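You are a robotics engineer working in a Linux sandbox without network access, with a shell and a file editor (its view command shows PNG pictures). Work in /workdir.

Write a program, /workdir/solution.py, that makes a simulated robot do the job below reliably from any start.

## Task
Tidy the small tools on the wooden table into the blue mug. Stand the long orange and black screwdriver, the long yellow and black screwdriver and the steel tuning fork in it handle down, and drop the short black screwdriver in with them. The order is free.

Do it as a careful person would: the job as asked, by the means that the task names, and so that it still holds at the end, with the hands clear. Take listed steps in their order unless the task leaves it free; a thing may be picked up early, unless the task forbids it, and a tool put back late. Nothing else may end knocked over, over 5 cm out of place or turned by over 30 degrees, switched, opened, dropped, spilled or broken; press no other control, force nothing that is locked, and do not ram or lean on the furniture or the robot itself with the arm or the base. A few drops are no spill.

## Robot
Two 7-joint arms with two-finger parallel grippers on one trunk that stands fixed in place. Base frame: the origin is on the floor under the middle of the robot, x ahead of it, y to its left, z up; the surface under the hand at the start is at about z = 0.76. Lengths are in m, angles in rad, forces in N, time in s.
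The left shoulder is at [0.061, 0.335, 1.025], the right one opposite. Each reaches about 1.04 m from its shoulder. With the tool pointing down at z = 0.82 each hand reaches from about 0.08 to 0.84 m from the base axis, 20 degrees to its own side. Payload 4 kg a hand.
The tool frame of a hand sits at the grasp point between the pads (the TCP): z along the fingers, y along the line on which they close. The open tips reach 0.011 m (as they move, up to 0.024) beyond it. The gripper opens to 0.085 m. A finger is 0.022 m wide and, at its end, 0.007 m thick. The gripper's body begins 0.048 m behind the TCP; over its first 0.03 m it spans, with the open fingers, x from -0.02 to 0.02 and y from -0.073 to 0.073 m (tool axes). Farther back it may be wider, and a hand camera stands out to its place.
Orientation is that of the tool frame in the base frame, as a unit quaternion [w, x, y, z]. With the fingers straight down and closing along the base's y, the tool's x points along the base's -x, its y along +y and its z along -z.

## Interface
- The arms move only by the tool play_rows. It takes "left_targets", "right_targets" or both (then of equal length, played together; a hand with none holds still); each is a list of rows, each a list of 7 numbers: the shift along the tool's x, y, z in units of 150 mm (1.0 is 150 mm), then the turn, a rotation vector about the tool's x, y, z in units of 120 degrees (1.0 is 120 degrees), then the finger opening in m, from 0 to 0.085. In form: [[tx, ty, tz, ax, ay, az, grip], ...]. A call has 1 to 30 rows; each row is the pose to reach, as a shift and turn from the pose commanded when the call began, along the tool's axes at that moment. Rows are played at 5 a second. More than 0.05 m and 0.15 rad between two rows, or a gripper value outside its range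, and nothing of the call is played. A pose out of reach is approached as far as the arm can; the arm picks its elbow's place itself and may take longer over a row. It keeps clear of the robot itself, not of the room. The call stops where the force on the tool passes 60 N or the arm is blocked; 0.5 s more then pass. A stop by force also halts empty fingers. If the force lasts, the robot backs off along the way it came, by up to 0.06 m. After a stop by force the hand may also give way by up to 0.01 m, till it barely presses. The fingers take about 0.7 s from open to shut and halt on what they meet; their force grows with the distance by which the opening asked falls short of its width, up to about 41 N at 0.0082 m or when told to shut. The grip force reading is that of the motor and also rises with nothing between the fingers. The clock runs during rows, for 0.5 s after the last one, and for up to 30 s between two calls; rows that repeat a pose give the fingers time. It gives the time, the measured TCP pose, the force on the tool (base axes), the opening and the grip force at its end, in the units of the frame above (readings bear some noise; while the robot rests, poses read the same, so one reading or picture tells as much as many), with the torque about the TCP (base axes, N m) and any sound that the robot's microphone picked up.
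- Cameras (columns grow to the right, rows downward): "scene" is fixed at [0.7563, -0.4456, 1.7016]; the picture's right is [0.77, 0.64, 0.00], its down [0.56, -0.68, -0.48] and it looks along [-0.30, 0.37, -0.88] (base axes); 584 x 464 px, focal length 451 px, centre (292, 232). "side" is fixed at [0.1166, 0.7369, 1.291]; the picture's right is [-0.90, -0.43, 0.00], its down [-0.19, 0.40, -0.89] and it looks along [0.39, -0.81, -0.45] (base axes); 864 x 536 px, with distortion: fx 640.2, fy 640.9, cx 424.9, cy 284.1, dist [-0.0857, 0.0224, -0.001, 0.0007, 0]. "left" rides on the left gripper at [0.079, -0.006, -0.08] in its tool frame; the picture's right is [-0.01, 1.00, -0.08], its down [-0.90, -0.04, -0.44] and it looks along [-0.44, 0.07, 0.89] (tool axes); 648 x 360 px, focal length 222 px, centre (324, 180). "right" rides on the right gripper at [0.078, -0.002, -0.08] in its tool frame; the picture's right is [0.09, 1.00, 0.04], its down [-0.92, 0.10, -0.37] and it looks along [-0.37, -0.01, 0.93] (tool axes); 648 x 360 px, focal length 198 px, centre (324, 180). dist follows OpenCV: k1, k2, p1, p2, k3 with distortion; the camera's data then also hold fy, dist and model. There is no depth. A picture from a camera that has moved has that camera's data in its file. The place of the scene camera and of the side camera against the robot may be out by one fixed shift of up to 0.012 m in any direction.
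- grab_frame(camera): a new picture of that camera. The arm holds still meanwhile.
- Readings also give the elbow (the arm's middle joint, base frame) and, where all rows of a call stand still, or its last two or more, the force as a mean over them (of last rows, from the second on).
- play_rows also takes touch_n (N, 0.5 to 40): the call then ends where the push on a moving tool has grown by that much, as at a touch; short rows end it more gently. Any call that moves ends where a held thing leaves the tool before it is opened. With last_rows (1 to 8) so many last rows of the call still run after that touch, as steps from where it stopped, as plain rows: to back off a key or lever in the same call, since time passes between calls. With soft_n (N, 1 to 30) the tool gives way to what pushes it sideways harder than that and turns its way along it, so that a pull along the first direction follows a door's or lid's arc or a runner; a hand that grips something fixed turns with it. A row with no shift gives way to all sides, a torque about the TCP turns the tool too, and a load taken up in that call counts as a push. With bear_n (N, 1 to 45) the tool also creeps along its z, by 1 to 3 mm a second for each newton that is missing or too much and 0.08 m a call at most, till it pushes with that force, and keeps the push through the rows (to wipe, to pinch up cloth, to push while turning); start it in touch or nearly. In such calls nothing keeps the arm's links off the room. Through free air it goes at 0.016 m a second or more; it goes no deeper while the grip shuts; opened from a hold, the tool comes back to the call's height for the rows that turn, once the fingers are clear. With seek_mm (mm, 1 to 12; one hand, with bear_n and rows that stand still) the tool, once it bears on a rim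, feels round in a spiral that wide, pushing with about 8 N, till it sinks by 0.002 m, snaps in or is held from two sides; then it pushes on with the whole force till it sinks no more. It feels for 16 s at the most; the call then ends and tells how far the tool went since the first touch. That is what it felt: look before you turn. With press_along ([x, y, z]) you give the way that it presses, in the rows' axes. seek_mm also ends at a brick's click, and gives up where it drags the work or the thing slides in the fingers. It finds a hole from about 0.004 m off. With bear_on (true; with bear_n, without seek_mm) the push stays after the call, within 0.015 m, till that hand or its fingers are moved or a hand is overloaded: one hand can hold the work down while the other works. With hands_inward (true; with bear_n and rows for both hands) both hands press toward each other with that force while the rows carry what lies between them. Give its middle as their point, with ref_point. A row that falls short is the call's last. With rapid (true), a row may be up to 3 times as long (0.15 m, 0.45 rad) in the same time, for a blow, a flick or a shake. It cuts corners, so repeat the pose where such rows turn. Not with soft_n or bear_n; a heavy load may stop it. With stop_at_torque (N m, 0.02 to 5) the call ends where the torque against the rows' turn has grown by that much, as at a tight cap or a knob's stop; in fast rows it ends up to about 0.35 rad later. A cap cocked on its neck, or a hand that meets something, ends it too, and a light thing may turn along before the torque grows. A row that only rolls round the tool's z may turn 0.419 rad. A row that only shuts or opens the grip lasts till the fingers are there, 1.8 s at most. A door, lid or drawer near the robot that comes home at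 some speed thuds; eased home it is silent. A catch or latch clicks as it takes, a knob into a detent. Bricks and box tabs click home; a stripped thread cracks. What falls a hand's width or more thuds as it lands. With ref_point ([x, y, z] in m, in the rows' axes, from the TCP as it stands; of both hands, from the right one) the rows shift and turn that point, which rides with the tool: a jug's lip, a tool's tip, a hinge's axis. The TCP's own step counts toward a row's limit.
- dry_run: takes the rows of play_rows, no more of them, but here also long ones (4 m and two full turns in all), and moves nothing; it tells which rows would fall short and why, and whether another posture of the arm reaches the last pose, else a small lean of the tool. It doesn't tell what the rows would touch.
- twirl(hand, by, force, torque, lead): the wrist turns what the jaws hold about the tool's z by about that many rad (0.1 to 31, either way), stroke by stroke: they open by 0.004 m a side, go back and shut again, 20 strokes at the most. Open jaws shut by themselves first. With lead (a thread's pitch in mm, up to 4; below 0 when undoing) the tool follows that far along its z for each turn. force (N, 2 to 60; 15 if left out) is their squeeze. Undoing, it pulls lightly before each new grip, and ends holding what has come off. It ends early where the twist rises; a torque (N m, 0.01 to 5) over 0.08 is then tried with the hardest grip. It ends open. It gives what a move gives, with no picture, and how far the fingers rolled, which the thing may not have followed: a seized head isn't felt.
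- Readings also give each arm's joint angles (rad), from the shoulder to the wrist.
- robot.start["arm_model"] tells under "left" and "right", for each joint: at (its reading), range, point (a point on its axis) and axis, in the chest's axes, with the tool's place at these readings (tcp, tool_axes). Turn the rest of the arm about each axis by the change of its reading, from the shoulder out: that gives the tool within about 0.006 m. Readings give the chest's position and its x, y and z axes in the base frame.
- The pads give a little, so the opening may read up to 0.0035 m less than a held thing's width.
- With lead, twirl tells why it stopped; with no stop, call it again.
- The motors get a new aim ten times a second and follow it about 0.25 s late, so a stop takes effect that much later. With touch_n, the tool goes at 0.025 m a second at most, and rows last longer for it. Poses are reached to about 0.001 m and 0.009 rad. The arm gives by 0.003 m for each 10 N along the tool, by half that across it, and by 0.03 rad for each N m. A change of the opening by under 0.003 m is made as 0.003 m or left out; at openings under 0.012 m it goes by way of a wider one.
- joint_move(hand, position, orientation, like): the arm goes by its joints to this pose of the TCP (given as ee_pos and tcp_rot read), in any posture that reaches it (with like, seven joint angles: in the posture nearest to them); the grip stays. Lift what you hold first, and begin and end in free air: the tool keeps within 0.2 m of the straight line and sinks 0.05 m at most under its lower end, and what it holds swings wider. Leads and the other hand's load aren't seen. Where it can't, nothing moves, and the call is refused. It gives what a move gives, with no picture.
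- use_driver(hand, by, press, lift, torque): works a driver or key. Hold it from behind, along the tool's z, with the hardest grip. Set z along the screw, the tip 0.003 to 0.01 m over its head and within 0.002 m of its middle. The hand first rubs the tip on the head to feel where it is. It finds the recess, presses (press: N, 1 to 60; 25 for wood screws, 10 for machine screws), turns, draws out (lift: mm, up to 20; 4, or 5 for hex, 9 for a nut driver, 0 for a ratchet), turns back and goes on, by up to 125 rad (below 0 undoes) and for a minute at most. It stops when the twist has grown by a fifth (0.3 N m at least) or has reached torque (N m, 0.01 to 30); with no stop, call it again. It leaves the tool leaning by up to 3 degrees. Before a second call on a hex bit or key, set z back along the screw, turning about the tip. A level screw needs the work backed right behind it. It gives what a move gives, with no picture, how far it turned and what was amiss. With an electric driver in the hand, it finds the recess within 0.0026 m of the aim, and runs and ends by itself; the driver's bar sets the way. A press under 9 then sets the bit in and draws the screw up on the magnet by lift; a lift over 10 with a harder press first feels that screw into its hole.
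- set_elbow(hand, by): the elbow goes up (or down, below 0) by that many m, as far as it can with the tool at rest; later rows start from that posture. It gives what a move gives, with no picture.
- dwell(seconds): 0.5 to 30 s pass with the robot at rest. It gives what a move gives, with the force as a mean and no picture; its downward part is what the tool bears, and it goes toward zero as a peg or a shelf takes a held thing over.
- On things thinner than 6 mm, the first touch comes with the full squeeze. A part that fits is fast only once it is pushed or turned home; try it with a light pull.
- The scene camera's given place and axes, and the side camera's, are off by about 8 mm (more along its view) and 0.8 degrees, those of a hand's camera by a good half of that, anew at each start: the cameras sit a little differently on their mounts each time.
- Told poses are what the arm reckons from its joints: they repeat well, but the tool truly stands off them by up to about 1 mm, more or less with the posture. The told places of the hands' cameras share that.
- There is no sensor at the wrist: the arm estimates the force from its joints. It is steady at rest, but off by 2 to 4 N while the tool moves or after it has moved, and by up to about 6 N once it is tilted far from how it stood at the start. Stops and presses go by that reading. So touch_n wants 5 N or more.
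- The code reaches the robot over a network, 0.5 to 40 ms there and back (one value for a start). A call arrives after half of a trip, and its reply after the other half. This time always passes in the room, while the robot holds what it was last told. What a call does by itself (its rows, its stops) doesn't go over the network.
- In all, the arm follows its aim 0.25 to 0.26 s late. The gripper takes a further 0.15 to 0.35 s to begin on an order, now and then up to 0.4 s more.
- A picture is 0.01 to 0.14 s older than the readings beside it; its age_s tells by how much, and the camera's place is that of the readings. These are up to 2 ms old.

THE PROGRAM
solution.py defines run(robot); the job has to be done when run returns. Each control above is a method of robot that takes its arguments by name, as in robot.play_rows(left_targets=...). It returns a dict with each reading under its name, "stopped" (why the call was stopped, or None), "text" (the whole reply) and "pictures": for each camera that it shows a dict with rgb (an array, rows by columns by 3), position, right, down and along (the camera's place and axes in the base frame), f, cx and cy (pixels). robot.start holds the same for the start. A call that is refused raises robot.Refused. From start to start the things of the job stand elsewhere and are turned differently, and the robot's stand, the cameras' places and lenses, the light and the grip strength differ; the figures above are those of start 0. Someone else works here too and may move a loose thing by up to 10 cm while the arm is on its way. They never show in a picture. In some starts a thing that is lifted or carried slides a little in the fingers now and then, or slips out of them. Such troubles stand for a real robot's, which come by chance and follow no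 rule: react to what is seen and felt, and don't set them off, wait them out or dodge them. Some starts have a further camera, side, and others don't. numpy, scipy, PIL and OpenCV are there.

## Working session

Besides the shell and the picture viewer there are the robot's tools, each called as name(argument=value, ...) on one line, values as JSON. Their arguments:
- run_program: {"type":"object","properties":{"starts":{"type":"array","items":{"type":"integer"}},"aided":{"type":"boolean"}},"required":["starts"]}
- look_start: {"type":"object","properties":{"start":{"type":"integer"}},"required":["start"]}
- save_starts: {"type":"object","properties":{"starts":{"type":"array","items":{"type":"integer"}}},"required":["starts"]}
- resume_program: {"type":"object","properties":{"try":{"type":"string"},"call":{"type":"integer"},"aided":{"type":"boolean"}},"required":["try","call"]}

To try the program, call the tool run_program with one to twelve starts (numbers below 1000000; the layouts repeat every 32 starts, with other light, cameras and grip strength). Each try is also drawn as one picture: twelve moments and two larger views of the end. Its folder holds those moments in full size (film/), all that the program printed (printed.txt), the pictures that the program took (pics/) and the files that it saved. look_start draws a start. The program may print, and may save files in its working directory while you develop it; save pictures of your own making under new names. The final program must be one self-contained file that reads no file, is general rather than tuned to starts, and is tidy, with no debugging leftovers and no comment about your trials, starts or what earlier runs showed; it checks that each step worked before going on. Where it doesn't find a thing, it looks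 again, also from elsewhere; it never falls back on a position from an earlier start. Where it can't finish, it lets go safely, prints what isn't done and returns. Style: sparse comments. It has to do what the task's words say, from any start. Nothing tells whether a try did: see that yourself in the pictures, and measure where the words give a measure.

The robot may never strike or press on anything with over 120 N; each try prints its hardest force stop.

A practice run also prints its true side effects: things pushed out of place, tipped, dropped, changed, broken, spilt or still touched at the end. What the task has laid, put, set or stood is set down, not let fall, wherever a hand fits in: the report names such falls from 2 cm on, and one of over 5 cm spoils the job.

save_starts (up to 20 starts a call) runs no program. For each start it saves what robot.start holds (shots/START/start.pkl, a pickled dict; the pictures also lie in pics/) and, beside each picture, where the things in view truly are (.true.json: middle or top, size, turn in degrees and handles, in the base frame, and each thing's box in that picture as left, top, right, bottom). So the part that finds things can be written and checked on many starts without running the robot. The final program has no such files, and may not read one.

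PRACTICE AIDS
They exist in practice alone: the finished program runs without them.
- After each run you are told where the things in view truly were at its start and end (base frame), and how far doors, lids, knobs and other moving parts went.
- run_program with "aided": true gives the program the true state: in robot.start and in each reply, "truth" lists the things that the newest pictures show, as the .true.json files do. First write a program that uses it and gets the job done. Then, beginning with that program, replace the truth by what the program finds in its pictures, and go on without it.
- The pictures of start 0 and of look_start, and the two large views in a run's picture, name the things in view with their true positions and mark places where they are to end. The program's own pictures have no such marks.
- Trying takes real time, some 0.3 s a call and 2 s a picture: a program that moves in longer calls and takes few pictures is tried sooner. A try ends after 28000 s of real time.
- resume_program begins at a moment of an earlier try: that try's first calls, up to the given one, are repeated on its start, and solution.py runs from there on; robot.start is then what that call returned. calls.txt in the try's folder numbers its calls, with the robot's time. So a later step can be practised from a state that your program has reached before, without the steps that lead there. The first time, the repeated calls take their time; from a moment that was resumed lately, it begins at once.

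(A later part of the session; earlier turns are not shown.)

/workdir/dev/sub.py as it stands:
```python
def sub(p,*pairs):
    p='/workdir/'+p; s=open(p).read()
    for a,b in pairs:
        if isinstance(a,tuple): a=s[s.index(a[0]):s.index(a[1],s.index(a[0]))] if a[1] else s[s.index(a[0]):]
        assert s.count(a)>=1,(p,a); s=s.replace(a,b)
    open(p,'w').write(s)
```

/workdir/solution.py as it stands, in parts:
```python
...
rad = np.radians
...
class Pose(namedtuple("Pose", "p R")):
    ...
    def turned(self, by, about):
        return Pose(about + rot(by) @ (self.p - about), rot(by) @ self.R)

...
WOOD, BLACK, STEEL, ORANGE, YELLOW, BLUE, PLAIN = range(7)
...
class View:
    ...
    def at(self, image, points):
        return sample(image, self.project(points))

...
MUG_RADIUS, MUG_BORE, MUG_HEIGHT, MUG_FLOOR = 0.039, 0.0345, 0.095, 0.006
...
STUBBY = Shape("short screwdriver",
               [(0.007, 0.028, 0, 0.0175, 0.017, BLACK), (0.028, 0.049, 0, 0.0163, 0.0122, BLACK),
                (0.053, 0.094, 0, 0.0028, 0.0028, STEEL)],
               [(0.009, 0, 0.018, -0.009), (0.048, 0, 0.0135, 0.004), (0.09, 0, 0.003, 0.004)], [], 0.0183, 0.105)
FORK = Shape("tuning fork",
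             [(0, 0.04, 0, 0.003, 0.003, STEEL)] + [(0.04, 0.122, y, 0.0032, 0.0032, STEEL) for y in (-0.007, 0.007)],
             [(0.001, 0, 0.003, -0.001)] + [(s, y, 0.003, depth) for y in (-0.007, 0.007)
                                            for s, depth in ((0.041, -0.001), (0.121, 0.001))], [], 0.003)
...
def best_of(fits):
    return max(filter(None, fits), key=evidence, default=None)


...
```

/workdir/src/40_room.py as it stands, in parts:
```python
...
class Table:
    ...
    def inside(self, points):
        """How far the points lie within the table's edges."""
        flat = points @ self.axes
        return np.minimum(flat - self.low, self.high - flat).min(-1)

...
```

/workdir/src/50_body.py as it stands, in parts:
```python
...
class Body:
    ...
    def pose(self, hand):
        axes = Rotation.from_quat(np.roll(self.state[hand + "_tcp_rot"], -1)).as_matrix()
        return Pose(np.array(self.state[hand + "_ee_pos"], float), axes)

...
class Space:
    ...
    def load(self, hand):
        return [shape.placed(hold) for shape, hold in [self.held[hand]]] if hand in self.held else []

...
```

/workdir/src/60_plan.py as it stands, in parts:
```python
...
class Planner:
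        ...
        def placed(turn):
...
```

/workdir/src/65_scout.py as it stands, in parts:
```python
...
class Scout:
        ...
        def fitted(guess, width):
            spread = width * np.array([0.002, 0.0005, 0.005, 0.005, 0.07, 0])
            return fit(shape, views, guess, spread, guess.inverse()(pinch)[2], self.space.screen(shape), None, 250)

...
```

```bash
cd /workdir && sed -n 82,92p src/40_room.py; echo ----; sed -n 104,114p src/50_body.py; echo ----; sed -n 104,114p src/60_plan.py; echo ----; sed -n 122,132p src/65_scout.py; echo ----; sed -n 172,181p src/65_scout.py; echo ----; sed -n 80,90p src/70_job.py; cat dev/sub.py
```

```text
    for thick in set(shape.balls[:, 3] > 0.01):
        place = shape.balls[(shape.balls[:, 3] > 0.01) == thick, 2].mean()
        layers[thick] = np.zeros((*on_table.shape, PLAIN + 1), np.float32)
        layers[thick][near], seen[near] = consensus(views, grid[near] + Z * (shape.rest - shape.droop * place), mug)
        layers[thick][~on_table, BLACK:STEEL + 1] *= 0.25
    main, thin = layers[shape is not FORK], layers[False]
    around = np.where(table.inside(grid) > 0.012, np.maximum(thin[..., PLAIN], thin[..., WOOD] * (shape is not FORK)), 0.7)
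    likely = ((main[..., shape.kinds[0]] > 0.3) & (blur(around, 8) > 0.2))[::2, ::2]
    seeds, odds = grid[::2, ::2][likely], ramp(seen[::2, ::2][likely], -0.05, 0.3)
    odds *= ball_gaps(seeds, taken) > 0.002
    if hint is not None:
----
        tools = [shape.placed(pose) for shape, pose in {**self.lying, **self.standing}.items() if shape is not skip]
        return np.vstack([handle_balls(self.mug, self.handle), *tools])

    def screen(self, shape):
        """What may hide the shape from a camera."""
        held = [tool.placed(self.body.pose(hand) @ hold) for hand, (tool, hold) in self.held.items() if tool is not shape]
        return screen(None if shape is MUG else self.mug, np.vstack([self.things(shape), *held]))

    def gaps(self, points, skip=None):
        """The distance from each point to the nearest thing other than the table top and the robot."""
        flat, off = points @ self.table.axes, points - self.mug
----
        reach = 60 if shape is STUBBY else 180
        return placed(max(rad(np.arange(-reach, reach + 1, 4)), key=rating))

    def leaning(self, pose, way):
        """A standing screwdriver with its top leant away from the hands, which opens a gap for the short one."""
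        butt, across = pose(0.016 * Z), np.cross(Z, way)
        collar = self.space.mug + Z * MUG_HEIGHT + 0.011 * way + 0.0165 * np.sign((butt - self.space.mug) @ across) * across
        return pose.turned(np.cross(pose.z, unit(collar - butt)), butt)

    def settled(self, shape, pose, way):
        """How a tool that has come down at the pose is best left for those that follow."""
----
        raise Setback(f"the {shape.name} was not found")

    def find_lying(self, shape, views, hint=None):
        return find_tool(shape, views, self.space.table, self.space.mug, self.space.things(shape), hint)

    def fit_standing(self, shape, views, guess, width):
        spread = width * np.array([0.002, 0.002, 0.006 if shape is STUBBY else 0.002, 0.03, 0.03, 0.15 * (shape is FORK)])
        return fit(shape, views, guess, spread, 0.02 if shape is STUBBY else 0.1, self.space.screen(shape),
                   misfit(shape, self.space, views), 250)

    def find_standing(self, shape, views):
----
            spread = width * np.array([0.002, 0.0005, 0.005, 0.005, 0.07, 0])
            return fit(shape, views, guess, spread, guess.inverse()(pinch)[2], self.space.screen(shape), None, 250)

        found = fitted(at @ hold, 1)
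        if found.quality < SURE:
            swung = best_of(fitted((at @ hold).turned(at.R[:, 1] * angle, pinch), 2) for angle in rad(range(-45, 46, 15)))
            found = swung if evidence(swung) > max(evidence(found), 0.1) + 0.1 else found
        check('held', self, shape, found, views, at @ hold)  #D
        if found.quality > LIKELY:
            self.space.held[hand] = shape, at.inverse() @ found.pose
----
        shape, hold = self.space.held[hand]
        return self.planner.mug_path(shape, hold, self.planner.seat(shape, self.way))

    def watch_mug(self, worker, path):
        at = self.body.pose(worker)
        balls = np.vstack([self.body.balls(worker)[:-4], *(np.c_[at(b[:, :3]), b[:, 3]] for b in self.space.load(worker))])
        self.scout.watch(OTHER[worker], self.space.mug + 0.14 * Z - 0.035 * self.way,
                         lambda way, rise, distance: 3 * (way @ self.way) ** 2 + 3 * (rise - 0.6) ** 2 + 8 * distance,
                         np.vstack([self.body.balls(worker)] + [balls + [*(pose.p - at.p), 0] for pose in path]))

    def measure(self, hand, contents):
def sub(p,*pairs):
    p='/workdir/'+p; s=open(p).read()
    for a,b in pairs:
        if isinstance(a,tuple): a=s[s.index(a[0]):s.index(a[1],s.index(a[0]))] if a[1] else s[s.index(a[0]):]
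        assert s.count(a)>=1,(p,a); s=s.replace(a,b)
    open(p,'w').write(s)
```

```bash
cd /workdir && cat > /tmp/e.py <<'EOF'
exec(open('/workdir/dev/sub.py').read())
sub('src/40_room.py',("""    around = np.where(table.inside(grid) > 0.012, np.maximum(thin[..., PLAIN], thin[..., WOOD] * (shape is not FORK)), 0.7)
""","""    backing = np.maximum(thin[..., PLAIN], thin[..., WOOD] * (shape is not FORK))
    around = np.where(table.inside(grid) > 0.012, backing, 0.7)
"""))
sub('src/50_body.py',("""        held = [tool.placed(self.body.pose(hand) @ hold) for hand, (tool, hold) in self.held.items() if tool is not shape]
""","""        held = [tool.placed(self.body.pose(hand) @ hold)
                for hand, (tool, hold) in self.held.items() if tool is not shape]
"""))
sub('src/60_plan.py',("""        collar = self.space.mug + Z * MUG_HEIGHT + 0.011 * way + 0.0165 * np.sign((butt - self.space.mug) @ across) * across
""","""        side = np.sign((butt - self.space.mug) @ across) * across
        collar = self.space.mug + Z * MUG_HEIGHT + 0.011 * way + 0.0165 * side
"""))
sub('src/65_scout.py',("""        spread = width * np.array([0.002, 0.002, 0.006 if shape is STUBBY else 0.002, 0.03, 0.03, 0.15 * (shape is FORK)])
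""","""        lengthwise = 0.006 if shape is STUBBY else 0.002
        spread = width * np.array([0.002, 0.002, lengthwise, 0.03, 0.03, 0.15 * (shape is FORK)])
"""),("""            swung = best_of(fitted((at @ hold).turned(at.R[:, 1] * angle, pinch), 2) for angle in rad(range(-45, 46, 15)))
""","""            swings = np.outer(rad(range(-45, 46, 15)), at.R[:, 1])
            swung = best_of(fitted((at @ hold).turned(swing, pinch), 2) for swing in swings)
"""))
sub('src/70_job.py',("""        balls = np.vstack([self.body.balls(worker)[:-4], *(np.c_[at(b[:, :3]), b[:, 3]] for b in self.space.load(worker))])
""","""        load = [np.c_[at(part[:, :3]), part[:, 3]] for part in self.space.load(worker)]
        balls = np.vstack([self.body.balls(worker)[:-4], *load])
"""))
EOF
python3 /tmp/e.py && python3 dev/build.py final && awk 'length>120' solution.py | wc -l; grep -nE '\b(note|check|dump|report)\(' solution.py; grep -n 'truth\|open(\|pickle' solution.py
cat > dev/lint.py <<'EOF'
import ast,builtins,collections,re
s=open('/workdir/solution.py').read(); t=ast.parse(s)
loads=collections.Counter(); attrs=collections.Counter()
for n in ast.walk(t):
    if isinstance(n,ast.Name) and isinstance(n.ctx,ast.Load): loads[n.id]+=1
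    if isinstance(n,ast.Attribute) and isinstance(n.ctx,ast.Load): attrs[n.attr]+=1
stores=set(); 
for n in ast.walk(t):
    if isinstance(n,ast.Name) and isinstance(n.ctx,ast.Store): stores.add(n.id)
    if isinstance(n,(ast.FunctionDef,ast.ClassDef)): stores.add(n.name)
    if isinstance(n,ast.arg): stores.add(n.arg)
    if isinstance(n,ast.alias): stores.add((n.asname or n.name).split('.')[0])
    if isinstance(n,ast.ExceptHandler) and n.name: stores.add(n.name)
print('undefined',[k for k in loads if k not in stores and not hasattr(builtins,k)])
print('unused',[k for k in stores if not loads[k] and not attrs[k]])
print('unused attrs',{n.attr for n in ast.walk(t) if isinstance(n,ast.Attribute) and isinstance(n.ctx,ast.Store) and not attrs[n.attr]})
for f in ast.walk(t):
    if isinstance(f,ast.FunctionDef):
        l={n.id for n in ast.walk(f) if isinstance(n,ast.Name) and isinstance(n.ctx,ast.Load)}
        st={n.id for n in ast.walk(f) if isinstance(n,ast.Name) and isinstance(n.ctx,ast.Store)}|{a.arg for a in f.args.args}
        u=st-l-{'_','self'}
        if u: print(f.name,f.lineno,u)
EOF
python3 dev/lint.py
```

```text
1742 lines
0
undefined []
unused ['__matmul__', 'run', '_', '__call__', '__init__']
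unused attrs set()
```

run_program(starts=[20,21,22,23,24,25,26,27,28,29,30,31], aided=false)

```text
start 20: the program ran to its end; ended at 415 s after 229 calls; force stops 0; side effects: none; picture: runs/026_start20/film.png
truly, at the start (base frame, m): cross screwdriver middle [0.603, 0.134, 0.776], turned -11.0 degrees; mug middle [0.758, 0.011, 0.808], turned 72.0 degrees; flat screwdriver middle [0.812, -0.128, 0.776], turned 26.0 degrees; tuning fork middle [0.599, 0.036, 0.763], turned 13.0 degrees; stubby screwdriver middle [0.34, -0.045, 0.777], turned 34.0 degrees; trumpet middle [0.468, 0.456, 0.818], turned -93.0 degrees; kitchen scale middle [0.507, -0.286, 0.769], turned -88.0 degrees; kitchen scale tare button middle [0.423, -0.345, 0.779], slid to -0.0 (shut 0.0, open 0.002); trumpet third valve middle [0.523, 0.449, 0.784], slid to -0.0 (shut 0.0, open 0.015); trumpet second valve middle [0.524, 0.474, 0.783], slid to -0.0 (shut 0.0, open 0.015); trumpet first valve middle [0.525, 0.499, 0.783], slid to -0.0 (shut 0.0, open 0.015)
truly, at the end (base frame, m): cross screwdriver middle [0.759, 0.008, 0.869], turned 168.0 degrees; mug middle [0.758, 0.011, 0.808], turned 73.0 degrees; flat screwdriver middle [0.766, -0.024, 0.872], turned -6.0 degrees; tuning fork middle [0.778, -0.014, 0.828], turned -19.0 degrees; stubby screwdriver middle [0.731, 0.003, 0.819], turned 113.0 degrees; trumpet middle [0.468, 0.456, 0.818], turned -93.0 degrees; kitchen scale tare button middle [0.423, -0.345, 0.779], slid to -0.0 (shut 0.0, open 0.002); trumpet third valve middle [0.523, 0.449, 0.784], slid to -0.0 (shut 0.0, open 0.015); kitchen scale middle [0.507, -0.286, 0.769], turned -88.0 degrees; trumpet second valve middle [0.524, 0.474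, 0.783], slid to -0.0 (shut 0.0, open 0.015)
truly, parts that move: kitchen scale tare button slides from 0 (shut) to 2 (open) mm: -0 at the start, -0 to -0 on the way, -0 at the end; trumpet third valve slides from 0 (shut) to 15 (open) mm: -0 at the start, -0 to -0 on the way, -0 at the end; trumpet second valve slides from 0 (shut) to 15 (open) mm: -0 at the start, -0 to -0 on the way, -0 at the end; trumpet first valve slides from 0 (shut) to 15 (open) mm: -0 at the start, -0 to -0 on the way, -0 at the end; trumpet case lid turns from 0 (shut) to 92 (open) degrees: -0 at the start, -0 to -0 on the way, -0 at the end

start 21: the program ran to its end; ended at 373 s after 206 calls; force stops 0; side effects: none; picture: runs/026_start21/film.png
truly, at the start (base frame, m): cross screwdriver middle [0.57, 0.282, 0.775], turned -173.0 degrees; mug middle [0.791, 0.164, 0.808], turned 117.0 degrees; flat screwdriver middle [0.826, -0.084, 0.776], turned 18.0 degrees; tuning fork middle [0.441, 0.006, 0.763], turned 75.0 degrees; stubby screwdriver middle [0.352, -0.24, 0.777], turned 172.0 degrees
truly, at the end (base frame, m): cross screwdriver middle [0.798, 0.165, 0.869], turned -161.0 degrees; mug middle [0.792, 0.165, 0.808], turned 118.0 degrees; flat screwdriver middle [0.817, 0.136, 0.874], turned 15.0 degrees; tuning fork middle [0.826, 0.156, 0.828], turned 14.0 degrees; stubby screwdriver middle [0.776, 0.143, 0.815], turned -178.0 degrees; trumpet middle [0.483, 0.579, 0.818], turned -74.0 degrees; kitchen scale tare button middle [0.516, -0.339, 0.779], slid to -0.0 (shut 0.0, open 0.002)
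truly, parts that move: kitchen scale tare button slides from 0 (shut) to 2 (open) mm: -0 at the start, -0 to -0 on the way, -0 at the end; trumpet third valve slides from 0 (shut) to 15 (open) mm: -0 at the start, -0 to -0 on the way, -0 at the end; trumpet second valve slides from 0 (shut) to 15 (open) mm: -0 at the start, -0 to -0 on the way, -0 at the end; trumpet case lid turns from 0 (shut) to 92 (open) degrees: -0 at the start, -0 to -0 on the way, -0 at the end; trumpet first valve slides from 0 (shut) to 15 (open) mm: -0 at the start, -0 to -0 on the way, -0 at the end

start 22: the program ran to its end; ended at 334 s after 191 calls; force stops 0; side effects: none; picture: runs/026_start22/film.png
truly, at the start (base frame, m): cross screwdriver middle [0.644, 0.043, 0.785], turned 6.0 degrees; mug middle [0.771, 0.161, 0.817], turned 119.0 degrees; flat screwdriver middle [0.872, -0.162, 0.785], turned 98.0 degrees; tuning fork middle [0.463, 0.143, 0.773], turned -7.0 degrees; stubby screwdriver middle [0.417, -0.035, 0.786], turned -127.0 degrees; trumpet middle [0.513, 0.499, 0.828], turned -81.0 degrees; trumpet third valve middle [0.569, 0.502, 0.793], slid to -0.0 (shut 0.0, open 0.015); trumpet second valve middle [0.565, 0.527, 0.793], slid to -0.0 (shut 0.0, open 0.015); kitchen scale middle [0.577, -0.313, 0.779], turned -89.0 degrees; trumpet first valve middle [0.561, 0.552, 0.793], slid to -0.0 (shut 0.0, open 0.015); kitchen scale tare button middle [0.492, -0.369, 0.789], slid to -0.0 (shut 0.0, open 0.002)
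truly, at the end (base frame, m): cross screwdriver middle [0.777, 0.164, 0.878], turned 170.0 degrees; mug middle [0.771, 0.162, 0.817], turned 118.0 degrees; flat screwdriver middle [0.798, 0.131, 0.883], turned 4.0 degrees; tuning fork middle [0.805, 0.153, 0.838], turned 6.0 degrees; stubby screwdriver middle [0.754, 0.143, 0.831], turned 157.0 degrees; trumpet middle [0.513, 0.499, 0.828], turned -81.0 degrees; kitchen scale tare button middle [0.492, -0.369, 0.789], slid to -0.0 (shut 0.0, open 0.002)
truly, parts that move: trumpet third valve slides from 0 (shut) to 15 (open) mm: -0 at the start, -0 to -0 on the way, -0 at the end; trumpet second valve slides from 0 (shut) to 15 (open) mm: -0 at the start, -0 to -0 on the way, -0 at the end; trumpet first valve slides from 0 (shut) to 15 (open) mm: -0 at the start, -0 to -0 on the way, -0 at the end; kitchen scale tare button slides from 0 (shut) to 2 (open) mm: -0 at the start, -0 to -0 on the way, -0 at the end; trumpet case lid turns from 0 (shut) to 92 (open) degrees: -0 at the start, -0 to -0 on the way, -0 at the end

start 23: the program ran to its end; ended at 532 s after 287 calls; force stops 0; side effects: none; picture: runs/026_start23/film.png
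truly, at the start (base frame, m): cross screwdriver middle [0.45, 0.162, 0.767], turned -130.0 degrees; mug middle [0.564, -0.015, 0.799], turned 84.0 degrees; flat screwdriver middle [0.801, -0.175, 0.767], turned -6.0 degrees; tuning fork middle [0.593, 0.236, 0.754], turned -53.0 degrees; stubby screwdriver middle [0.391, -0.193, 0.768], turned 66.0 degrees; trumpet middle [0.525, 0.562, 0.809], turned -104.0 degrees; kitchen scale tare button middle [0.554, -0.353, 0.77], slid to -0.0 (shut 0.0, open 0.002); trumpet third valve middle [0.577, 0.544, 0.775], slid to -0.0 (shut 0.0, open 0.015)
truly, at the end (base frame, m): cross screwdriver middle [0.56, -0.014, 0.86], turned -170.0 degrees; mug middle [0.564, -0.013, 0.799], turned 80.0 degrees; flat screwdriver middle [0.578, -0.044, 0.865], turned 5.0 degrees; tuning fork middle [0.587, -0.025, 0.819], turned 11.0 degrees; stubby screwdriver middle [0.537, -0.036, 0.815], turned 176.0 degrees; trumpet middle [0.525, 0.562, 0.809], turned -104.0 degrees
truly, parts that move: kitchen scale tare button slides from 0 (shut) to 2 (open) mm: -0 at the start, -0 to -0 on the way, -0 at the end; trumpet third valve slides from 0 (shut) to 15 (open) mm: -0 at the start, -0 to -0 on the way, -0 at the end; trumpet second valve slides from 0 (shut) to 15 (open) mm: -0 at the start, -0 to -0 on the way, -0 at the end; trumpet first valve slides from 0 (shut) to 15 (open) mm: -0 at the start, -0 to -0 on the way, -0 at the end; trumpet case lid turns from 0 (shut) to 92 (open) degrees: -0 at the start, -0 to -0 on the way, -0 at the end

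start 24: the program ran to its end; ended at 334 s after 192 calls; force stops 0; side effects: none; picture: runs/026_start24/film.png
truly, at the start (base frame, m): cross screwdriver middle [0.628, 0.108, 0.769], turned 179.0 degrees; mug middle [0.742, 0.216, 0.801], turned -107.0 degrees; flat screwdriver middle [0.821, -0.157, 0.769], turned -121.0 degrees; tuning fork middle [0.383, -0.134, 0.757], turned -2.0 degrees; stubby screwdriver middle [0.689, 0.01, 0.77], turned -8.0 degrees; kitchen scale tare button middle [0.479, -0.336, 0.773], slid to -0.0 (shut 0.0, open 0.002); trumpet middle [0.452, 0.602, 0.812], turned -84.0 degrees; kitchen scale middle [0.567, -0.285, 0.763], turned -93.0 degrees
truly, at the end (base frame, m): cross screwdriver middle [0.733, 0.251, 0.862], turned -180.0 degrees; mug middle [0.742, 0.219, 0.801], turned -106.0 degrees; flat screwdriver middle [0.765, 0.231, 0.868], turned 35.0 degrees; tuning fork middle [0.763, 0.257, 0.821], turned 49.0 degrees; stubby screwdriver middle [0.736, 0.216, 0.821], turned -94.0 degrees; trumpet middle [0.452, 0.602, 0.812], turned -84.0 degrees; kitchen scale tare button middle [0.479, -0.336, 0.773], slid to -0.0 (shut 0.0, open 0.002)
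truly, parts that move: kitchen scale tare button slides from 0 (shut) to 2 (open) mm: -0 at the start, -0 to -0 on the way, -0 at the end; trumpet third valve slides from 0 (shut) to 15 (open) mm: -0 at the start, -0 to -0 on the way, -0 at the end; trumpet second valve slides from 0 (shut) to 15 (open) mm: -0 at the start, -0 to -0 on the way, -0 at the end; trumpet case lid turns from 0 (shut) to 92 (open) degrees: -0 at the start, -0 to -0 on the way, -0 at the end; trumpet first valve slides from 0 (shut) to 15 (open) mm: -0 at the start, -0 to -0 on the way, -0 at the end

start 25: the program ran to its end; ended at 450 s after 269 calls; force stops 0; side effects: none; picture: runs/026_start25/film.png
truly, at the start (base frame, m): cross screwdriver middle [0.753, 0.126, 0.767], turned -27.0 degrees; mug middle [0.725, -0.054, 0.799], turned 113.0 degrees; flat screwdriver middle [0.826, -0.158, 0.767], turned -83.0 degrees; tuning fork middle [0.363, -0.021, 0.755], turned 33.0 degrees; stubby screwdriver middle [0.545, -0.09, 0.768], turned 43.0 degrees; kitchen scale tare button middle [0.516, -0.394, 0.771], slid to -0.0 (shut 0.0, open 0.002); kitchen scale middle [0.597, -0.333, 0.761], turned -86.0 degrees
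truly, at the end (base frame, m): cross screwdriver middle [0.743, -0.054, 0.86], turned 130.0 degrees; mug middle [0.726, -0.053, 0.799], turned 113.0 degrees; flat screwdriver middle [0.737, -0.09, 0.866], turned -28.0 degrees; tuning fork middle [0.758, -0.082, 0.819], turned -26.0 degrees; stubby screwdriver middle [0.719, -0.061, 0.807], turned 41.0 degrees; trumpet middle [0.43, 0.544, 0.81], turned -78.0 degrees; kitchen scale tare button middle [0.516, -0.394, 0.771], slid to -0.0 (shut 0.0, open 0.002)
truly, parts that move: kitchen scale tare button slides from 0 (shut) to 2 (open) mm: -0 at the start, -0 to -0 on the way, -0 at the end; trumpet third valve slides from 0 (shut) to 15 (open) mm: -0 at the start, -0 to -0 on the way, -0 at the end; trumpet second valve slides from 0 (shut) to 15 (open) mm: -0 at the start, -0 to -0 on the way, -0 at the end; trumpet first valve slides from 0 (shut) to 15 (open) mm: -0 at the start, -0 to -0 on the way, -0 at the end; trumpet case lid turns from 0 (shut) to 92 (open) degrees: -0 at the start, -0 to -0 on the way, -0 at the end

start 26: the program ran to its end; ended at 435 s after 228 calls; force stops 0; side effects: none; picture: runs/026_start26/film.png
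truly, at the start (base frame, m): cross screwdriver middle [0.239, 0.216, 0.776], turned -122.0 degrees; mug middle [0.622, 0.097, 0.808], turned -138.0 degrees; flat screwdriver middle [0.777, -0.115, 0.776], turned -56.0 degrees; tuning fork middle [0.433, 0.14, 0.764], turned 132.0 degrees; stubby screwdriver middle [0.271, 0.01, 0.777], turned 167.0 degrees; trumpet middle [0.408, 0.478, 0.819], turned -83.0 degrees; trumpet third valve middle [0.463, 0.48, 0.784], slid to -0.0 (shut 0.0, open 0.015); trumpet second valve middle [0.46, 0.505, 0.784], slid to -0.0 (shut 0.0, open 0.015); trumpet first valve middle [0.457, 0.53, 0.784], slid to -0.0 (shut 0.0, open 0.015); trumpet case lid middle [0.671, 0.617, 0.899], turned to -0.0 degrees (shut 0.0, open 92.0); trumpet case middle [0.655, 0.617, 0.813], turned -89.0 degrees
truly, at the end (base frame, m): cross screwdriver middle [0.634, 0.125, 0.869], turned 172.0 degrees; mug middle [0.623, 0.096, 0.808], turned -140.0 degrees; flat screwdriver middle [0.655, 0.094, 0.874], turned 7.0 degrees; tuning fork middle [0.662, 0.115, 0.829], turned 3.0 degrees; stubby screwdriver middle [0.613, 0.103, 0.828], turned 168.0 degrees; trumpet middle [0.408, 0.478, 0.819], turned -83.0 degrees; kitchen scale tare button middle [0.388, -0.351, 0.78], slid to -0.0 (shut 0.0, open 0.002); trumpet third valve middle [0.463, 0.48, 0.784], slid to -0.0 (shut 0.0, open 0.015); trumpet second valve middle [0.46, 0.505, 0.784], slid to -0.0 (shut 0.0, open 0.015); kitchen scale middle [0.473, -0.295, 0.77], turned -89.0 degrees; trumpet first valve middle [0.457, 0.53, 0.784], slid to -0.0 (shut 0.0, open 0.015)
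truly, parts that move: trumpet third valve slides from 0 (shut) to 15 (open) mm: -0 at the start, -0 to -0 on the way, -0 at the end; trumpet second valve slides from 0 (shut) to 15 (open) mm: -0 at the start, -0 to -0 on the way, -0 at the end; trumpet first valve slides from 0 (shut) to 15 (open) mm: -0 at the start, -0 to -0 on the way, -0 at the end; trumpet case lid turns from 0 (shut) to 92 (open) degrees: -0 at the start, -0 to -0 on the way, -0 at the end; kitchen scale tare button slides from 0 (shut) to 2 (open) mm: -0 at the start, -0 to -0 on the way, -0 at the end

start 27: the program ran to its end; ended at 352 s after 204 calls; force stops 0; side effects: none; picture: runs/026_start27/film.png
truly, at the start (base frame, m): cross screwdriver middle [0.408, 0.026, 0.769], turned 86.0 degrees; mug middle [0.569, -0.045, 0.801], turned -158.0 degrees; flat screwdriver middle [0.707, -0.023, 0.769], turned 96.0 degrees; tuning fork middle [0.459, -0.045, 0.757], turned -94.0 degrees; stubby screwdriver middle [0.292, -0.062, 0.77], turned 14.0 degrees; kitchen scale middle [0.412, -0.243, 0.763], turned -93.0 degrees; kitchen scale tare button middle [0.323, -0.294, 0.773], slid to -0.0 (shut 0.0, open 0.002); trumpet middle [0.469, 0.549, 0.812], turned -115.0 degrees
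truly, at the end (base frame, m): cross screwdriver middle [0.586, -0.021, 0.863], turned -125.0 degrees; mug middle [0.571, -0.044, 0.801], turned -156.0 degrees; flat screwdriver middle [0.606, -0.047, 0.868], turned 21.0 degrees; tuning fork middle [0.611, -0.025, 0.822], turned 9.0 degrees; stubby screwdriver middle [0.563, -0.046, 0.809], turned 168.0 degrees; trumpet middle [0.469, 0.549, 0.812], turned -115.0 degrees; kitchen scale tare button middle [0.323, -0.294, 0.773], slid to -0.0 (shut 0.0, open 0.002); kitchen scale middle [0.412, -0.243, 0.763], turned -93.0 degrees
truly, parts that move: kitchen scale tare button slides from 0 (shut) to 2 (open) mm: -0 at the start, -0 to -0 on the way, -0 at the end; trumpet third valve slides from 0 (shut) to 15 (open) mm: -0 at the start, -0 to -0 on the way, -0 at the end; trumpet second valve slides from 0 (shut) to 15 (open) mm: -0 at the start, -0 to -0 on the way, -0 at the end; trumpet first valve slides from 0 (shut) to 15 (open) mm: -0 at the start, -0 to -0 on the way, -0 at the end; trumpet case lid turns from 0 (shut) to 92 (open) degrees: -0 at the start, -0 to -0 on the way, -0 at the end

start 28: the program ran to its end; ended at 340 s after 182 calls; force stops 0; side effects: none; picture: runs/026_start28/film.png
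truly, at the start (base frame, m): cross screwdriver middle [0.535, 0.176, 0.78], turned -92.0 degrees; mug middle [0.756, 0.096, 0.813], turned 77.0 degrees; flat screwdriver middle [0.64, -0.221, 0.781], turned -68.0 degrees; tuning fork middle [0.329, 0.154, 0.768], turned -143.0 degrees; stubby screwdriver middle [0.244, -0.059, 0.782], turned 100.0 degrees; kitchen scale middle [0.401, -0.158, 0.774], turned -95.0 degrees; kitchen scale tare button middle [0.311, -0.205, 0.784], slid to -0.0 (shut 0.0, open 0.002); trumpet middle [0.463, 0.561, 0.823], turned -125.0 degrees; trumpet third valve middle [0.505, 0.526, 0.789], slid to -0.0 (shut 0.0, open 0.015)
truly, at the end (base frame, m): cross screwdriver middle [0.751, 0.099, 0.874], turned 168.0 degrees; mug middle [0.756, 0.098, 0.813], turned 77.0 degrees; flat screwdriver middle [0.769, 0.068, 0.879], turned 10.0 degrees; tuning fork middle [0.778, 0.087, 0.833], turned 6.0 degrees; stubby screwdriver middle [0.73, 0.074, 0.82], turned 166.0 degrees; trumpet middle [0.463, 0.561, 0.823], turned -125.0 degrees; kitchen scale tare button middle [0.311, -0.205, 0.784], slid to -0.0 (shut 0.0, open 0.002); kitchen scale middle [0.401, -0.158, 0.774], turned -95.0 degrees; trumpet third valve middle [0.505, 0.526, 0.789], slid to -0.0 (shut 0.0, open 0.015)
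truly, parts that move: kitchen scale tare button slides from 0 (shut) to 2 (open) mm: -0 at the start, -0 to -0 on the way, -0 at the end; trumpet third valve slides from 0 (shut) to 15 (open) mm: -0 at the start, -0 to -0 on the way, -0 at the end; trumpet second valve slides from 0 (shut) to 15 (open) mm: -0 at the start, -0 to -0 on the way, -0 at the end; trumpet first valve slides from 0 (shut) to 15 (open) mm: -0 at the start, -0 to -0 on the way, -0 at the end; trumpet case lid turns from 0 (shut) to 92 (open) degrees: -0 at the start, -0 to -0 on the way, -0 at the end

start 29: the program ran to its end; ended at 488 s after 277 calls; force stops 0; side effects: none; picture: runs/026_start29/film.png
truly, at the start (base frame, m): cross screwdriver middle [0.431, 0.287, 0.784], turned -153.0 degrees; mug middle [0.841, 0.192, 0.816], turned -41.0 degrees; flat screwdriver middle [0.826, -0.12, 0.784], turned 64.0 degrees; tuning fork middle [0.668, 0.159, 0.772], turned 31.0 degrees; stubby screwdriver middle [0.367, -0.223, 0.785], turned 1.0 degrees; kitchen scale tare button middle [0.477, -0.265, 0.788], slid to -0.0 (shut 0.0, open 0.002); kitchen scale middle [0.569, -0.22, 0.778], turned -96.0 degrees
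truly, at the end (base frame, m): cross screwdriver middle [0.818, 0.223, 0.877], turned 163.0 degrees; mug middle [0.84, 0.193, 0.816], turned -42.0 degrees; flat screwdriver middle [0.852, 0.197, 0.881], turned 14.0 degrees; tuning fork middle [0.849, 0.219, 0.836], turned 28.0 degrees; stubby screwdriver middle [0.814, 0.193, 0.83], turned -25.0 degrees; kitchen scale tare button middle [0.477, -0.265, 0.788], slid to -0.0 (shut 0.0, open 0.002); trumpet middle [0.516, 0.657, 0.827], turned -109.0 degrees
truly, parts that move: kitchen scale tare button slides from 0 (shut) to 2 (open) mm: -0 at the start, -0 to -0 on the way, -0 at the end; trumpet case lid turns from 0 (shut) to 92 (open) degrees: -0 at the start, -0 to -0 on the way, -0 at the end; trumpet third valve slides from 0 (shut) to 15 (open) mm: -0 at the start, -0 to -0 on the way, -0 at the end; trumpet second valve slides from 0 (shut) to 15 (open) mm: -0 at the start, -0 to -0 on the way, -0 at the end

start 30: the program ran to its end; ended at 430 s after 255 calls; force stops 0; side effects: none; picture: runs/026_start30/film.png
truly, at the start (base frame, m): cross screwdriver middle [0.751, 0.247, 0.778], turned 19.0 degrees; mug middle [0.787, 0.105, 0.81], turned 64.0 degrees; flat screwdriver middle [0.871, -0.197, 0.778], turned 72.0 degrees; tuning fork middle [0.673, -0.013, 0.766], turned 77.0 degrees; stubby screwdriver middle [0.34, -0.128, 0.779], turned -92.0 degrees; kitchen scale tare button middle [0.493, -0.268, 0.782], slid to -0.0 (shut 0.0, open 0.002); kitchen scale middle [0.582, -0.218, 0.772], turned -93.0 degrees; trumpet middle [0.477, 0.632, 0.821], turned -100.0 degrees; trumpet third valve middle [0.531, 0.618, 0.786], slid to -0.0 (shut 0.0, open 0.015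); trumpet second valve middle [0.535, 0.643, 0.786], slid to -0.0 (shut 0.0, open 0.015)
truly, at the end (base frame, m): cross screwdriver middle [0.773, 0.112, 0.871], turned 71.0 degrees; mug middle [0.785, 0.107, 0.81], turned 60.0 degrees; flat screwdriver middle [0.796, 0.082, 0.877], turned 24.0 degrees; tuning fork middle [0.77, -0.075, 0.766], turned 117.0 degrees; stubby screwdriver middle [0.754, 0.079, 0.818], turned -176.0 degrees; trumpet middle [0.477, 0.632, 0.821], turned -100.0 degrees; kitchen scale tare button middle [0.493, -0.268, 0.782], slid to -0.0 (shut 0.0, open 0.002)
truly, parts that move: kitchen scale tare button slides from 0 (shut) to 2 (open) mm: -0 at the start, -0 to -0 on the way, -0 at the end; trumpet third valve slides from 0 (shut) to 15 (open) mm: -0 at the start, -0 to -0 on the way, -0 at the end; trumpet second valve slides from 0 (shut) to 15 (open) mm: -0 at the start, -0 to -0 on the way, -0 at the end; trumpet case lid turns from 0 (shut) to 92 (open) degrees: -0 at the start, -0 to -0 on the way, -0 at the end
Not done: the tuning fork is not down in the mug (no hand can get at the tuning fork).

start 31: the program ran to its end; ended at 376 s after 211 calls; force stops 0; side effects: none; picture: runs/026_start31/film.png
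truly, at the start (base frame, m): cross screwdriver middle [0.799, -0.299, 0.772], turned 169.0 degrees; mug middle [0.705, 0.01, 0.804], turned 106.0 degrees; flat screwdriver middle [0.423, 0.284, 0.772], turned 9.0 degrees; tuning fork middle [0.584, 0.016, 0.76], turned -102.0 degrees; stubby screwdriver middle [0.604, -0.182, 0.773], turned 167.0 degrees; kitchen scale tare button middle [0.44, -0.388, 0.776], slid to -0.0 (shut 0.0, open 0.002); kitchen scale middle [0.522, -0.327, 0.766], turned -86.0 degrees; trumpet middle [0.437, 0.572, 0.815], turned -106.0 degrees
truly, at the end (base frame, m): cross screwdriver middle [0.711, 0.009, 0.865], turned 171.0 degrees; mug middle [0.703, 0.01, 0.804], turned 107.0 degrees; flat screwdriver middle [0.723, -0.025, 0.87], turned -9.0 degrees; tuning fork middle [0.736, -0.01, 0.825], turned -22.0 degrees; stubby screwdriver middle [0.684, -0.004, 0.824], turned 136.0 degrees; trumpet middle [0.437, 0.572, 0.815], turned -106.0 degrees; kitchen scale tare button middle [0.44, -0.388, 0.776], slid to -0.0 (shut 0.0, open 0.002); kitchen scale middle [0.522, -0.327, 0.766], turned -86.0 degrees
truly, parts that move: kitchen scale tare button slides from 0 (shut) to 2 (open) mm: -0 at the start, -0 to -0 on the way, -0 at the end; trumpet third valve slides from 0 (shut) to 15 (open) mm: -0 at the start, -0 to -0 on the way, -0 at the end; trumpet second valve slides from 0 (shut) to 15 (open) mm: -0 at the start, -0 to -0 on the way, -0 at the end; trumpet first valve slides from 0 (shut) to 15 (open) mm: -0 at the start, -0 to -0 on the way, -0 at the end; trumpet case lid turns from 0 (shut) to 92 (open) degrees: -0 at the start, -0 to -0 on the way, -0 at the end
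```

View /workdir/runs/026_start30/film.png

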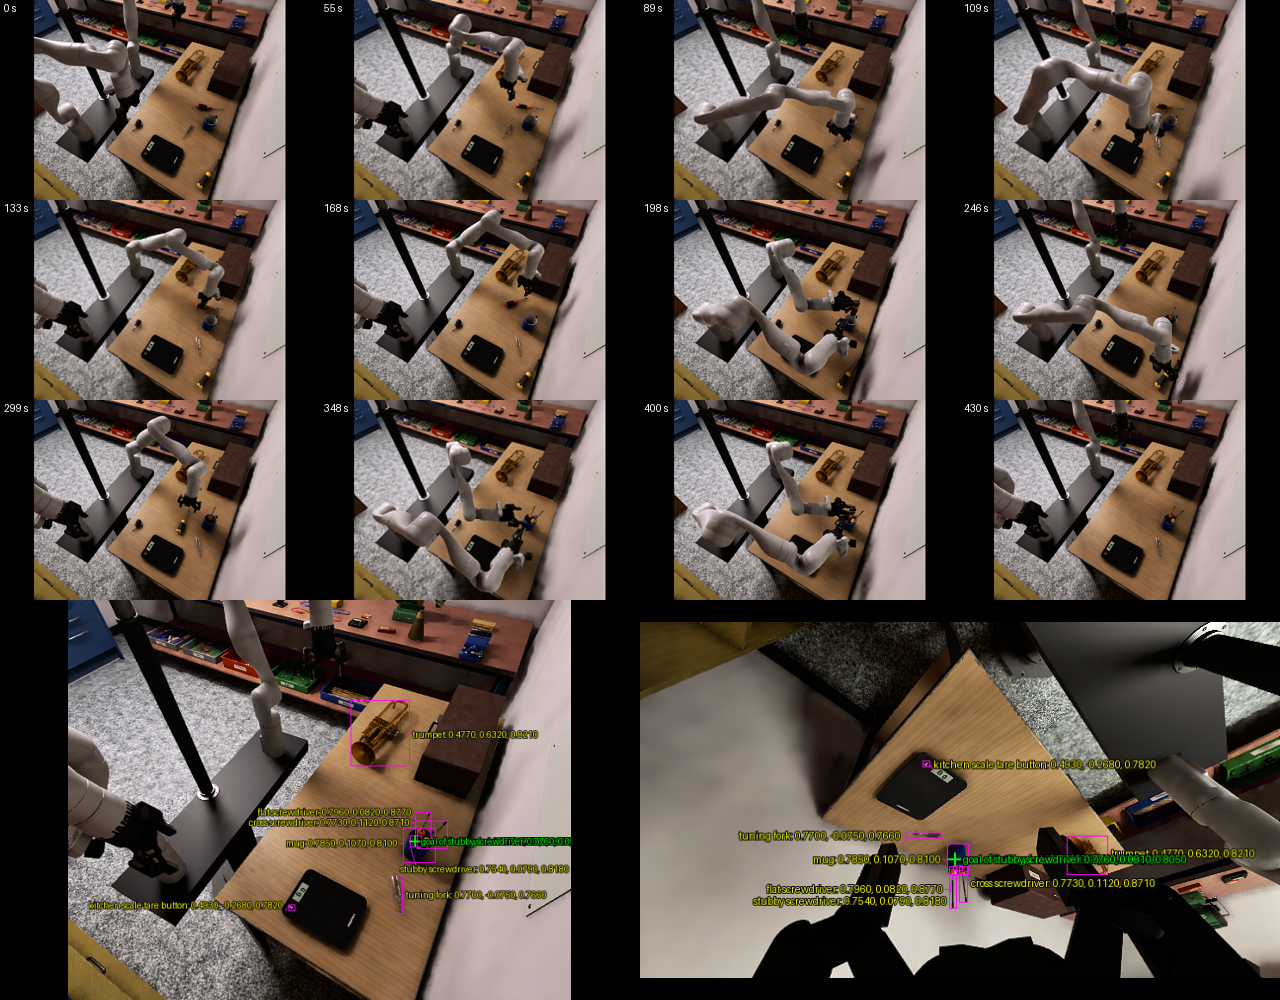

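```bash
cd /workdir && cp solution.py dev/solution_026.py && cat src/70_job.py
```

```text
# ---------------------------------------------------------------- the job

ORDER = (FORK, *LONG, STUBBY)
STEPS = 24


class Job:
    def __init__(self, body, troubles):
        self.body, self.troubles, self.scout = body, troubles, Scout(body)
        self.space, self.planner = self.scout.space, self.scout.planner
        self.way, self.grasps, self.reasons = self.planner.choose_way(), {}, {}
        self.steps, self.setbacks, self.straightened = Counter(), Counter(), Counter()
        dump('survey', self)  #D

    def holds(self, hand):
        return abs(self.body.width(hand) - self.grasps[hand].width) < 0.002 + 0.08 * self.grasps[hand].width

    def check_hold(self, hand):
        if not self.holds(hand):
            shape, hold = self.space.held.pop(hand)
            self.scout.last_seen[shape] = shape.middle(self.body.pose(hand) @ hold)
            raise Setback(f"the {shape.name} slipped out of the fingers")

    def pick(self, shape, option):
        body, space, scout, hand, grasp = self.body, self.space, self.scout, option.hand, option.grasp
        note('PICK', shape.name, hand, round(option.cost, 2), grasp.hold.inverse().z)  #D
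        scout.rest(OTHER[hand])
        space.travel(hand, option.postures, option.costs)
        body.grip(hand, OPEN)
        views = scout.look(hand, "scene")
        above, near, _ = pick_path(scout.read_lying(shape, views) @ grasp.hold.inverse())
        body.gap[hand], self.grasps[hand] = grasp.gap, grasp
        try:
            body.move(hand, above, near)
            pose = scout.read_lying(shape, scout.look(hand), views)
            above, near, at = pick_path(pose @ grasp.hold.inverse())
            body.move(hand, near)
            if body.feel(hand, at.shifted(-0.004 * Z * (shape is FORK))):
                note('touch', body.pose(hand).p - at.p, body.state[hand + '_contact_force'])  #D
                body.move(hand, body.pose(hand).shifted(Z * (0.001 + fingertip(grasp.width) - fingertip(grasp.gap))))
            scout.read_lying(shape, scout.look(hand), views)
            if norm(body.pose(hand).p - at.p) > 0.0065:
                raise Setback(f"the fingers did not get round the {shape.name}")
            body.grip(hand, 0)
            note('width', body.width(hand), body.pose(hand).p - at.p)  #D
            if not self.holds(hand):
                body.grip(hand, max(grasp.gap, body.width(hand) + 0.008))
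                scout.last_seen[shape] = shape.middle(space.lying.pop(shape))
                raise Setback(f"the fingers missed the {shape.name}")
            hold = body.pose(hand).inverse() @ space.lying.pop(shape)
            space.held[hand] = shape, Pose(hold.p * [1, 0, 1], frame(hold.z * [1, 0, 1], -Z))
        finally:
            body.move(hand, near, step=0.012)
            inward = space.table.inward(shape.middle(above @ grasp.hold), 0.17) * (hand in space.held)
            inside = [pose.shifted(inward) for pose in (near, above) if inward.any()]
            body.move(hand, *[pose for pose in inside if space.can_slide(hand, pose)] or [above], step=0.012)

    def lay_down(self, hand):
        body, space = self.body, self.space
        shape, hold = space.held[hand]
        seat = self.planner.seat(shape, self.way)
        self.scout.rest(OTHER[hand])
        for hold in hold, self.grasps[hand].hold:
            grasp = self.grasps[hand]._replace(hold=squared(hold))
            for place, postures, costs in self.planner.landings(shape, hand, grasp, seat)[:1]:
                note('LAY', shape.name, shape.middle(place))  #D
                space.travel(hand, postures, costs)
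                self.check_hold(hand)
                above, near, at = pick_path(place @ grasp.hold.inverse())
                body.move(hand, near)
                body.feel(hand, at, 8)
                body.grip(hand, grasp.gap)
                del space.held[hand]
                space.lying[shape] = place
                body.move(hand, near, above, step=0.012)
                return
        raise Setback(f"there is no room to lay the {shape.name} down")

    def mug_path(self, hand):
        shape, hold = self.space.held[hand]
        return self.planner.mug_path(shape, hold, self.planner.seat(shape, self.way))

    def watch_mug(self, worker, path):
        at = self.body.pose(worker)
        load = [np.c_[at(part[:, :3]), part[:, 3]] for part in self.space.load(worker)]
        balls = np.vstack([self.body.balls(worker)[:-4], *load])
        self.scout.watch(OTHER[worker], self.space.mug + 0.14 * Z - 0.035 * self.way,
                         lambda way, rise, distance: 3 * (way @ self.way) ** 2 + 3 * (rise - 0.6) ** 2 + 8 * distance,
                         np.vstack([self.body.balls(worker)] + [balls + [*(pose.p - at.p), 0] for pose in path]))

    def measure(self, hand, contents):
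        """Looks at the held tool and the mug; gives the hand's poses over the rim and at the seat."""
        self.check_hold(hand)
        views = self.scout.look()
        self.scout.read_hold(hand, views)
        self.scout.read_mug(views)
        if contents:
            self.scout.read_contents(views)
        _, over, at = self.mug_path(hand)
        if norm(rotvec(self.body.pose(hand).R.T @ over.R)) > rad(12):
            raise Setback("the tool has turned in the fingers")
        return over, at

    def lower(self, hand, at, enough):
        """Feels the held tool down to its seat, stepping aside where it catches; gives how far short it stays."""
        body, across = self.body, np.cross(Z, self.way)
        for count, aside in enumerate([0 * Z, -self.way, self.way, across, -across, -2 * self.way]):
            goal = at.shifted(0.002 * aside)
            if count:
                body.move(hand, goal.shifted(Z * (body.pose(hand).p[2] - at.p[2] + 0.003)))
            body.feel(hand, goal.shifted(-0.002 * Z), 8 if count else 5)
            note('down', body.pose(hand).p - at.p, body.state[hand + '_contact_force'], body.width(hand))  #D
            self.check_hold(hand)
            short = body.pose(hand).p[2] - at.p[2]
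            if short < enough:
                break
        return short

    def put(self, hand, postures, costs):
        body, space = self.body, self.space
        shape = space.held[hand][0]
        note('PUT', shape.name); dump('put', self)  #D
        self.scout.rest(OTHER[hand])
        space.travel(hand, postures, costs)
        self.watch_mug(hand, self.mug_path(hand))
        for contents in True, False:
            over, at = self.measure(hand, contents)
            if self.in_the_way(shape) or not space.can_slide(hand, over):
                raise Setback(f"there is no room for the {shape.name}")
            body.move(hand, over)
        if self.lower(hand, at, 0.005) > (0.016 if shape is STUBBY else 0.035):
            body.move(hand, over, step=0.008)
            raise Setback(f"the {shape.name} does not go into the mug")
        if shape in LONG and STUBBY not in space.standing:
            self.ease(hand, self.planner.settled(shape, body.pose(hand) @ space.held[hand][1], self.way))
        self.let_go(hand)

    def ease(self, hand, pose):
        """Takes the held tool to another pose on the mug's floor."""
        self.body.feel(hand, (pose @ self.space.held[hand][1].inverse()).shifted(0.001 * Z), 8)

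    def let_go(self, hand):
        """Leaves the held tool in the mug, and looks at how it stands."""
        body, space = self.body, self.space
        report(self)  #D
        for more in 0.006, 0.012:
            body.grip(hand, self.grasps[hand].width + more)
        shape, hold = space.held.pop(hand)
        self.scout.confirmed.discard(shape)
        space.standing[shape] = (body.pose(hand) @ hold).shifted(-0.036 * Z * (shape is STUBBY))
        back = body.pose(hand).shifted(-0.08 * body.pose(hand).z)
        body.move(hand, back, step=0.008)
        body.gap[hand] = OPEN
        body.move(hand, back.shifted(0.03 * Z), step=0.008)
        views = self.scout.look()
        report(self)  #D
        self.scout.read_mug(views)
        self.scout.read_contents(views)

    def goal(self, shape):
        """Where a tool that is in the mug ought to stand."""
        paired = shape in LONG and all(tool in self.space.standing for tool in LONG)
        pose = self.space.standing[shape] if paired else self.planner.seat(shape, self.way)
        return self.planner.settled(shape, pose, self.way)

    def in_the_way(self, shape):
        """The tool in the mug, if any, that has to be straightened for this one to go down."""
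        planner, standing = self.planner, self.space.standing
        if shape in standing:
            tight = [tool for tool in LONG if tool in standing and tool is not shape]
        else:
            seat = planner.seat(shape, self.way)
            room = planner.leeway(shape, seat)
            tight = [tool for tool in room if room[tool] < (-0.008 if shape is STUBBY else -0.006)]
            if room and not tight and planner.put_cost(shape, seat) >= NO_WAY:
                tight = list(room)
            if room: note('  leeway', shape.name, [round(1000 * r) for r in room.values()])  #D
        return min((tool for tool in tight if tool is not STUBBY and self.straightened[tool] < 2), default=None,
                   key=lambda tool: self.straightened[tool] - apart(tool, standing[tool], self.goal(tool)))

    def straighten(self, shape):
        body, space, scout, planner = self.body, self.space, self.scout, self.planner
        self.straightened[shape] += 1
        note('STRAIGHTEN', shape.name); dump('straighten', self)  #D
        _, hand, grasp, postures, costs = self.choose(shape, planner.regrips(shape, self.goal(shape), self.way))
        scout.rest(OTHER[hand])
        space.travel(hand, postures, costs)
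        back = body.pose(hand)
        self.watch_mug(hand, [back.shifted(0.08 * back.z)])
        views = scout.look()
        scout.read_mug(views)
        scout.read_contents(views)
        pose = Pose(space.standing[shape].p, frame(space.standing[shape].z, -back.z))
        at = pose @ grasp.hold.inverse()
        body.gap[hand], self.grasps[hand] = grasp.gap, grasp
        body.move(hand, at.shifted(-0.05 * at.z), step=0.005)
        if not body.feel(hand, at):
            body.grip(hand, 0)
        note('width', body.width(hand), body.pose(hand).p - at.p)  #D
        goal = self.goal(shape)
        space.held[hand] = shape, body.pose(hand).inverse() @ pose
        if self.holds(hand):
            self.ease(hand, goal if shape is FORK else Pose(goal.p, frame(goal.z, -back.z)))
        self.let_go(hand)

    def choose(self, shape, options):
        """The best option, or after several setbacks another one."""
        if not options:
            raise Setback(f"no hand can get at the {shape.name}")
        return options[max(0, self.setbacks[shape] - 2) % len(options)]

    def advance(self, shape):
        """Takes the next step toward having the tool in the mug."""
        space, planner = self.space, self.planner
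        seat, blocker = planner.seat(shape, self.way), self.in_the_way(shape)
        if space.held:
            (hand, (_, hold)), = space.held.items()
            self.check_hold(hand)
            postures, _, costs = planner.puts(shape, seat, hand, self.grasps[hand]._replace(hold=hold), BRUSH)
            if len(postures) and not blocker and self.steps[shape] % 8:
                self.put(hand, postures, costs)
            else:
                self.lay_down(hand)
                raise Setback(f"the {shape.name} had to be laid down again")
        elif blocker:
            self.straighten(blocker)
        elif shape in space.lying:
            options = planner.options(shape, space.lying[shape], [seat])[0]
            self.pick(shape, self.choose(shape, options or planner.takes(shape) or planner.takes(shape, 2 * BRUSH)))
        elif shape not in space.standing:
            self.scout.seek(shape)

    def done(self, shape):
        pose = self.space.standing.get(shape)
        return pose is not None and pose.p[2] - self.space.mug[2] < (0.121 if shape is STUBBY else 0.045)

    def work(self):
        while True:
            held = [shape for shape, _ in self.space.held.values()]
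            todo = [shape for shape in held or ORDER if not self.done(shape) and self.steps[shape] < STEPS]
            if not todo:
                return
            self.steps[todo[0]] += 1
            try:
                self.advance(todo[0])
            except self.troubles as why:
                note('SETBACK', why); dump('setback', self)  #D
                self.setbacks[todo[0]] += 1
                self.reasons[todo[0]] = why

    def withdraw(self):
        """Sets down what is still held, and takes the hands away."""
        body, space = self.body, self.space
        for hand in list(space.held):
            with suppress(*self.troubles):
                body.feel(hand, body.pose(hand).shifted(Z * (space.table.z - body.pose(hand).p[2])))
                body.grip(hand, self.grasps[hand].gap)
                del space.held[hand]
                body.move(hand, pick_path(body.pose(hand))[0], step=0.008)
        for hand in HANDS * 2:
            with suppress(*self.troubles):
                self.scout.rest(hand)


def run(robot):
    troubles = Setback, robot.Refused
    try:
        job = Job(Body(robot), troubles)
    except troubles as why:
        print(f"Not done: no tool is in the mug ({why}).")
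        return
    job.work()
    job.withdraw()
    for shape in itertools.filterfalse(job.done, ORDER):
        print(f"Not done: the {shape.name} is not down in the mug ({job.reasons.get(shape, 'it sits too high')}).")
```

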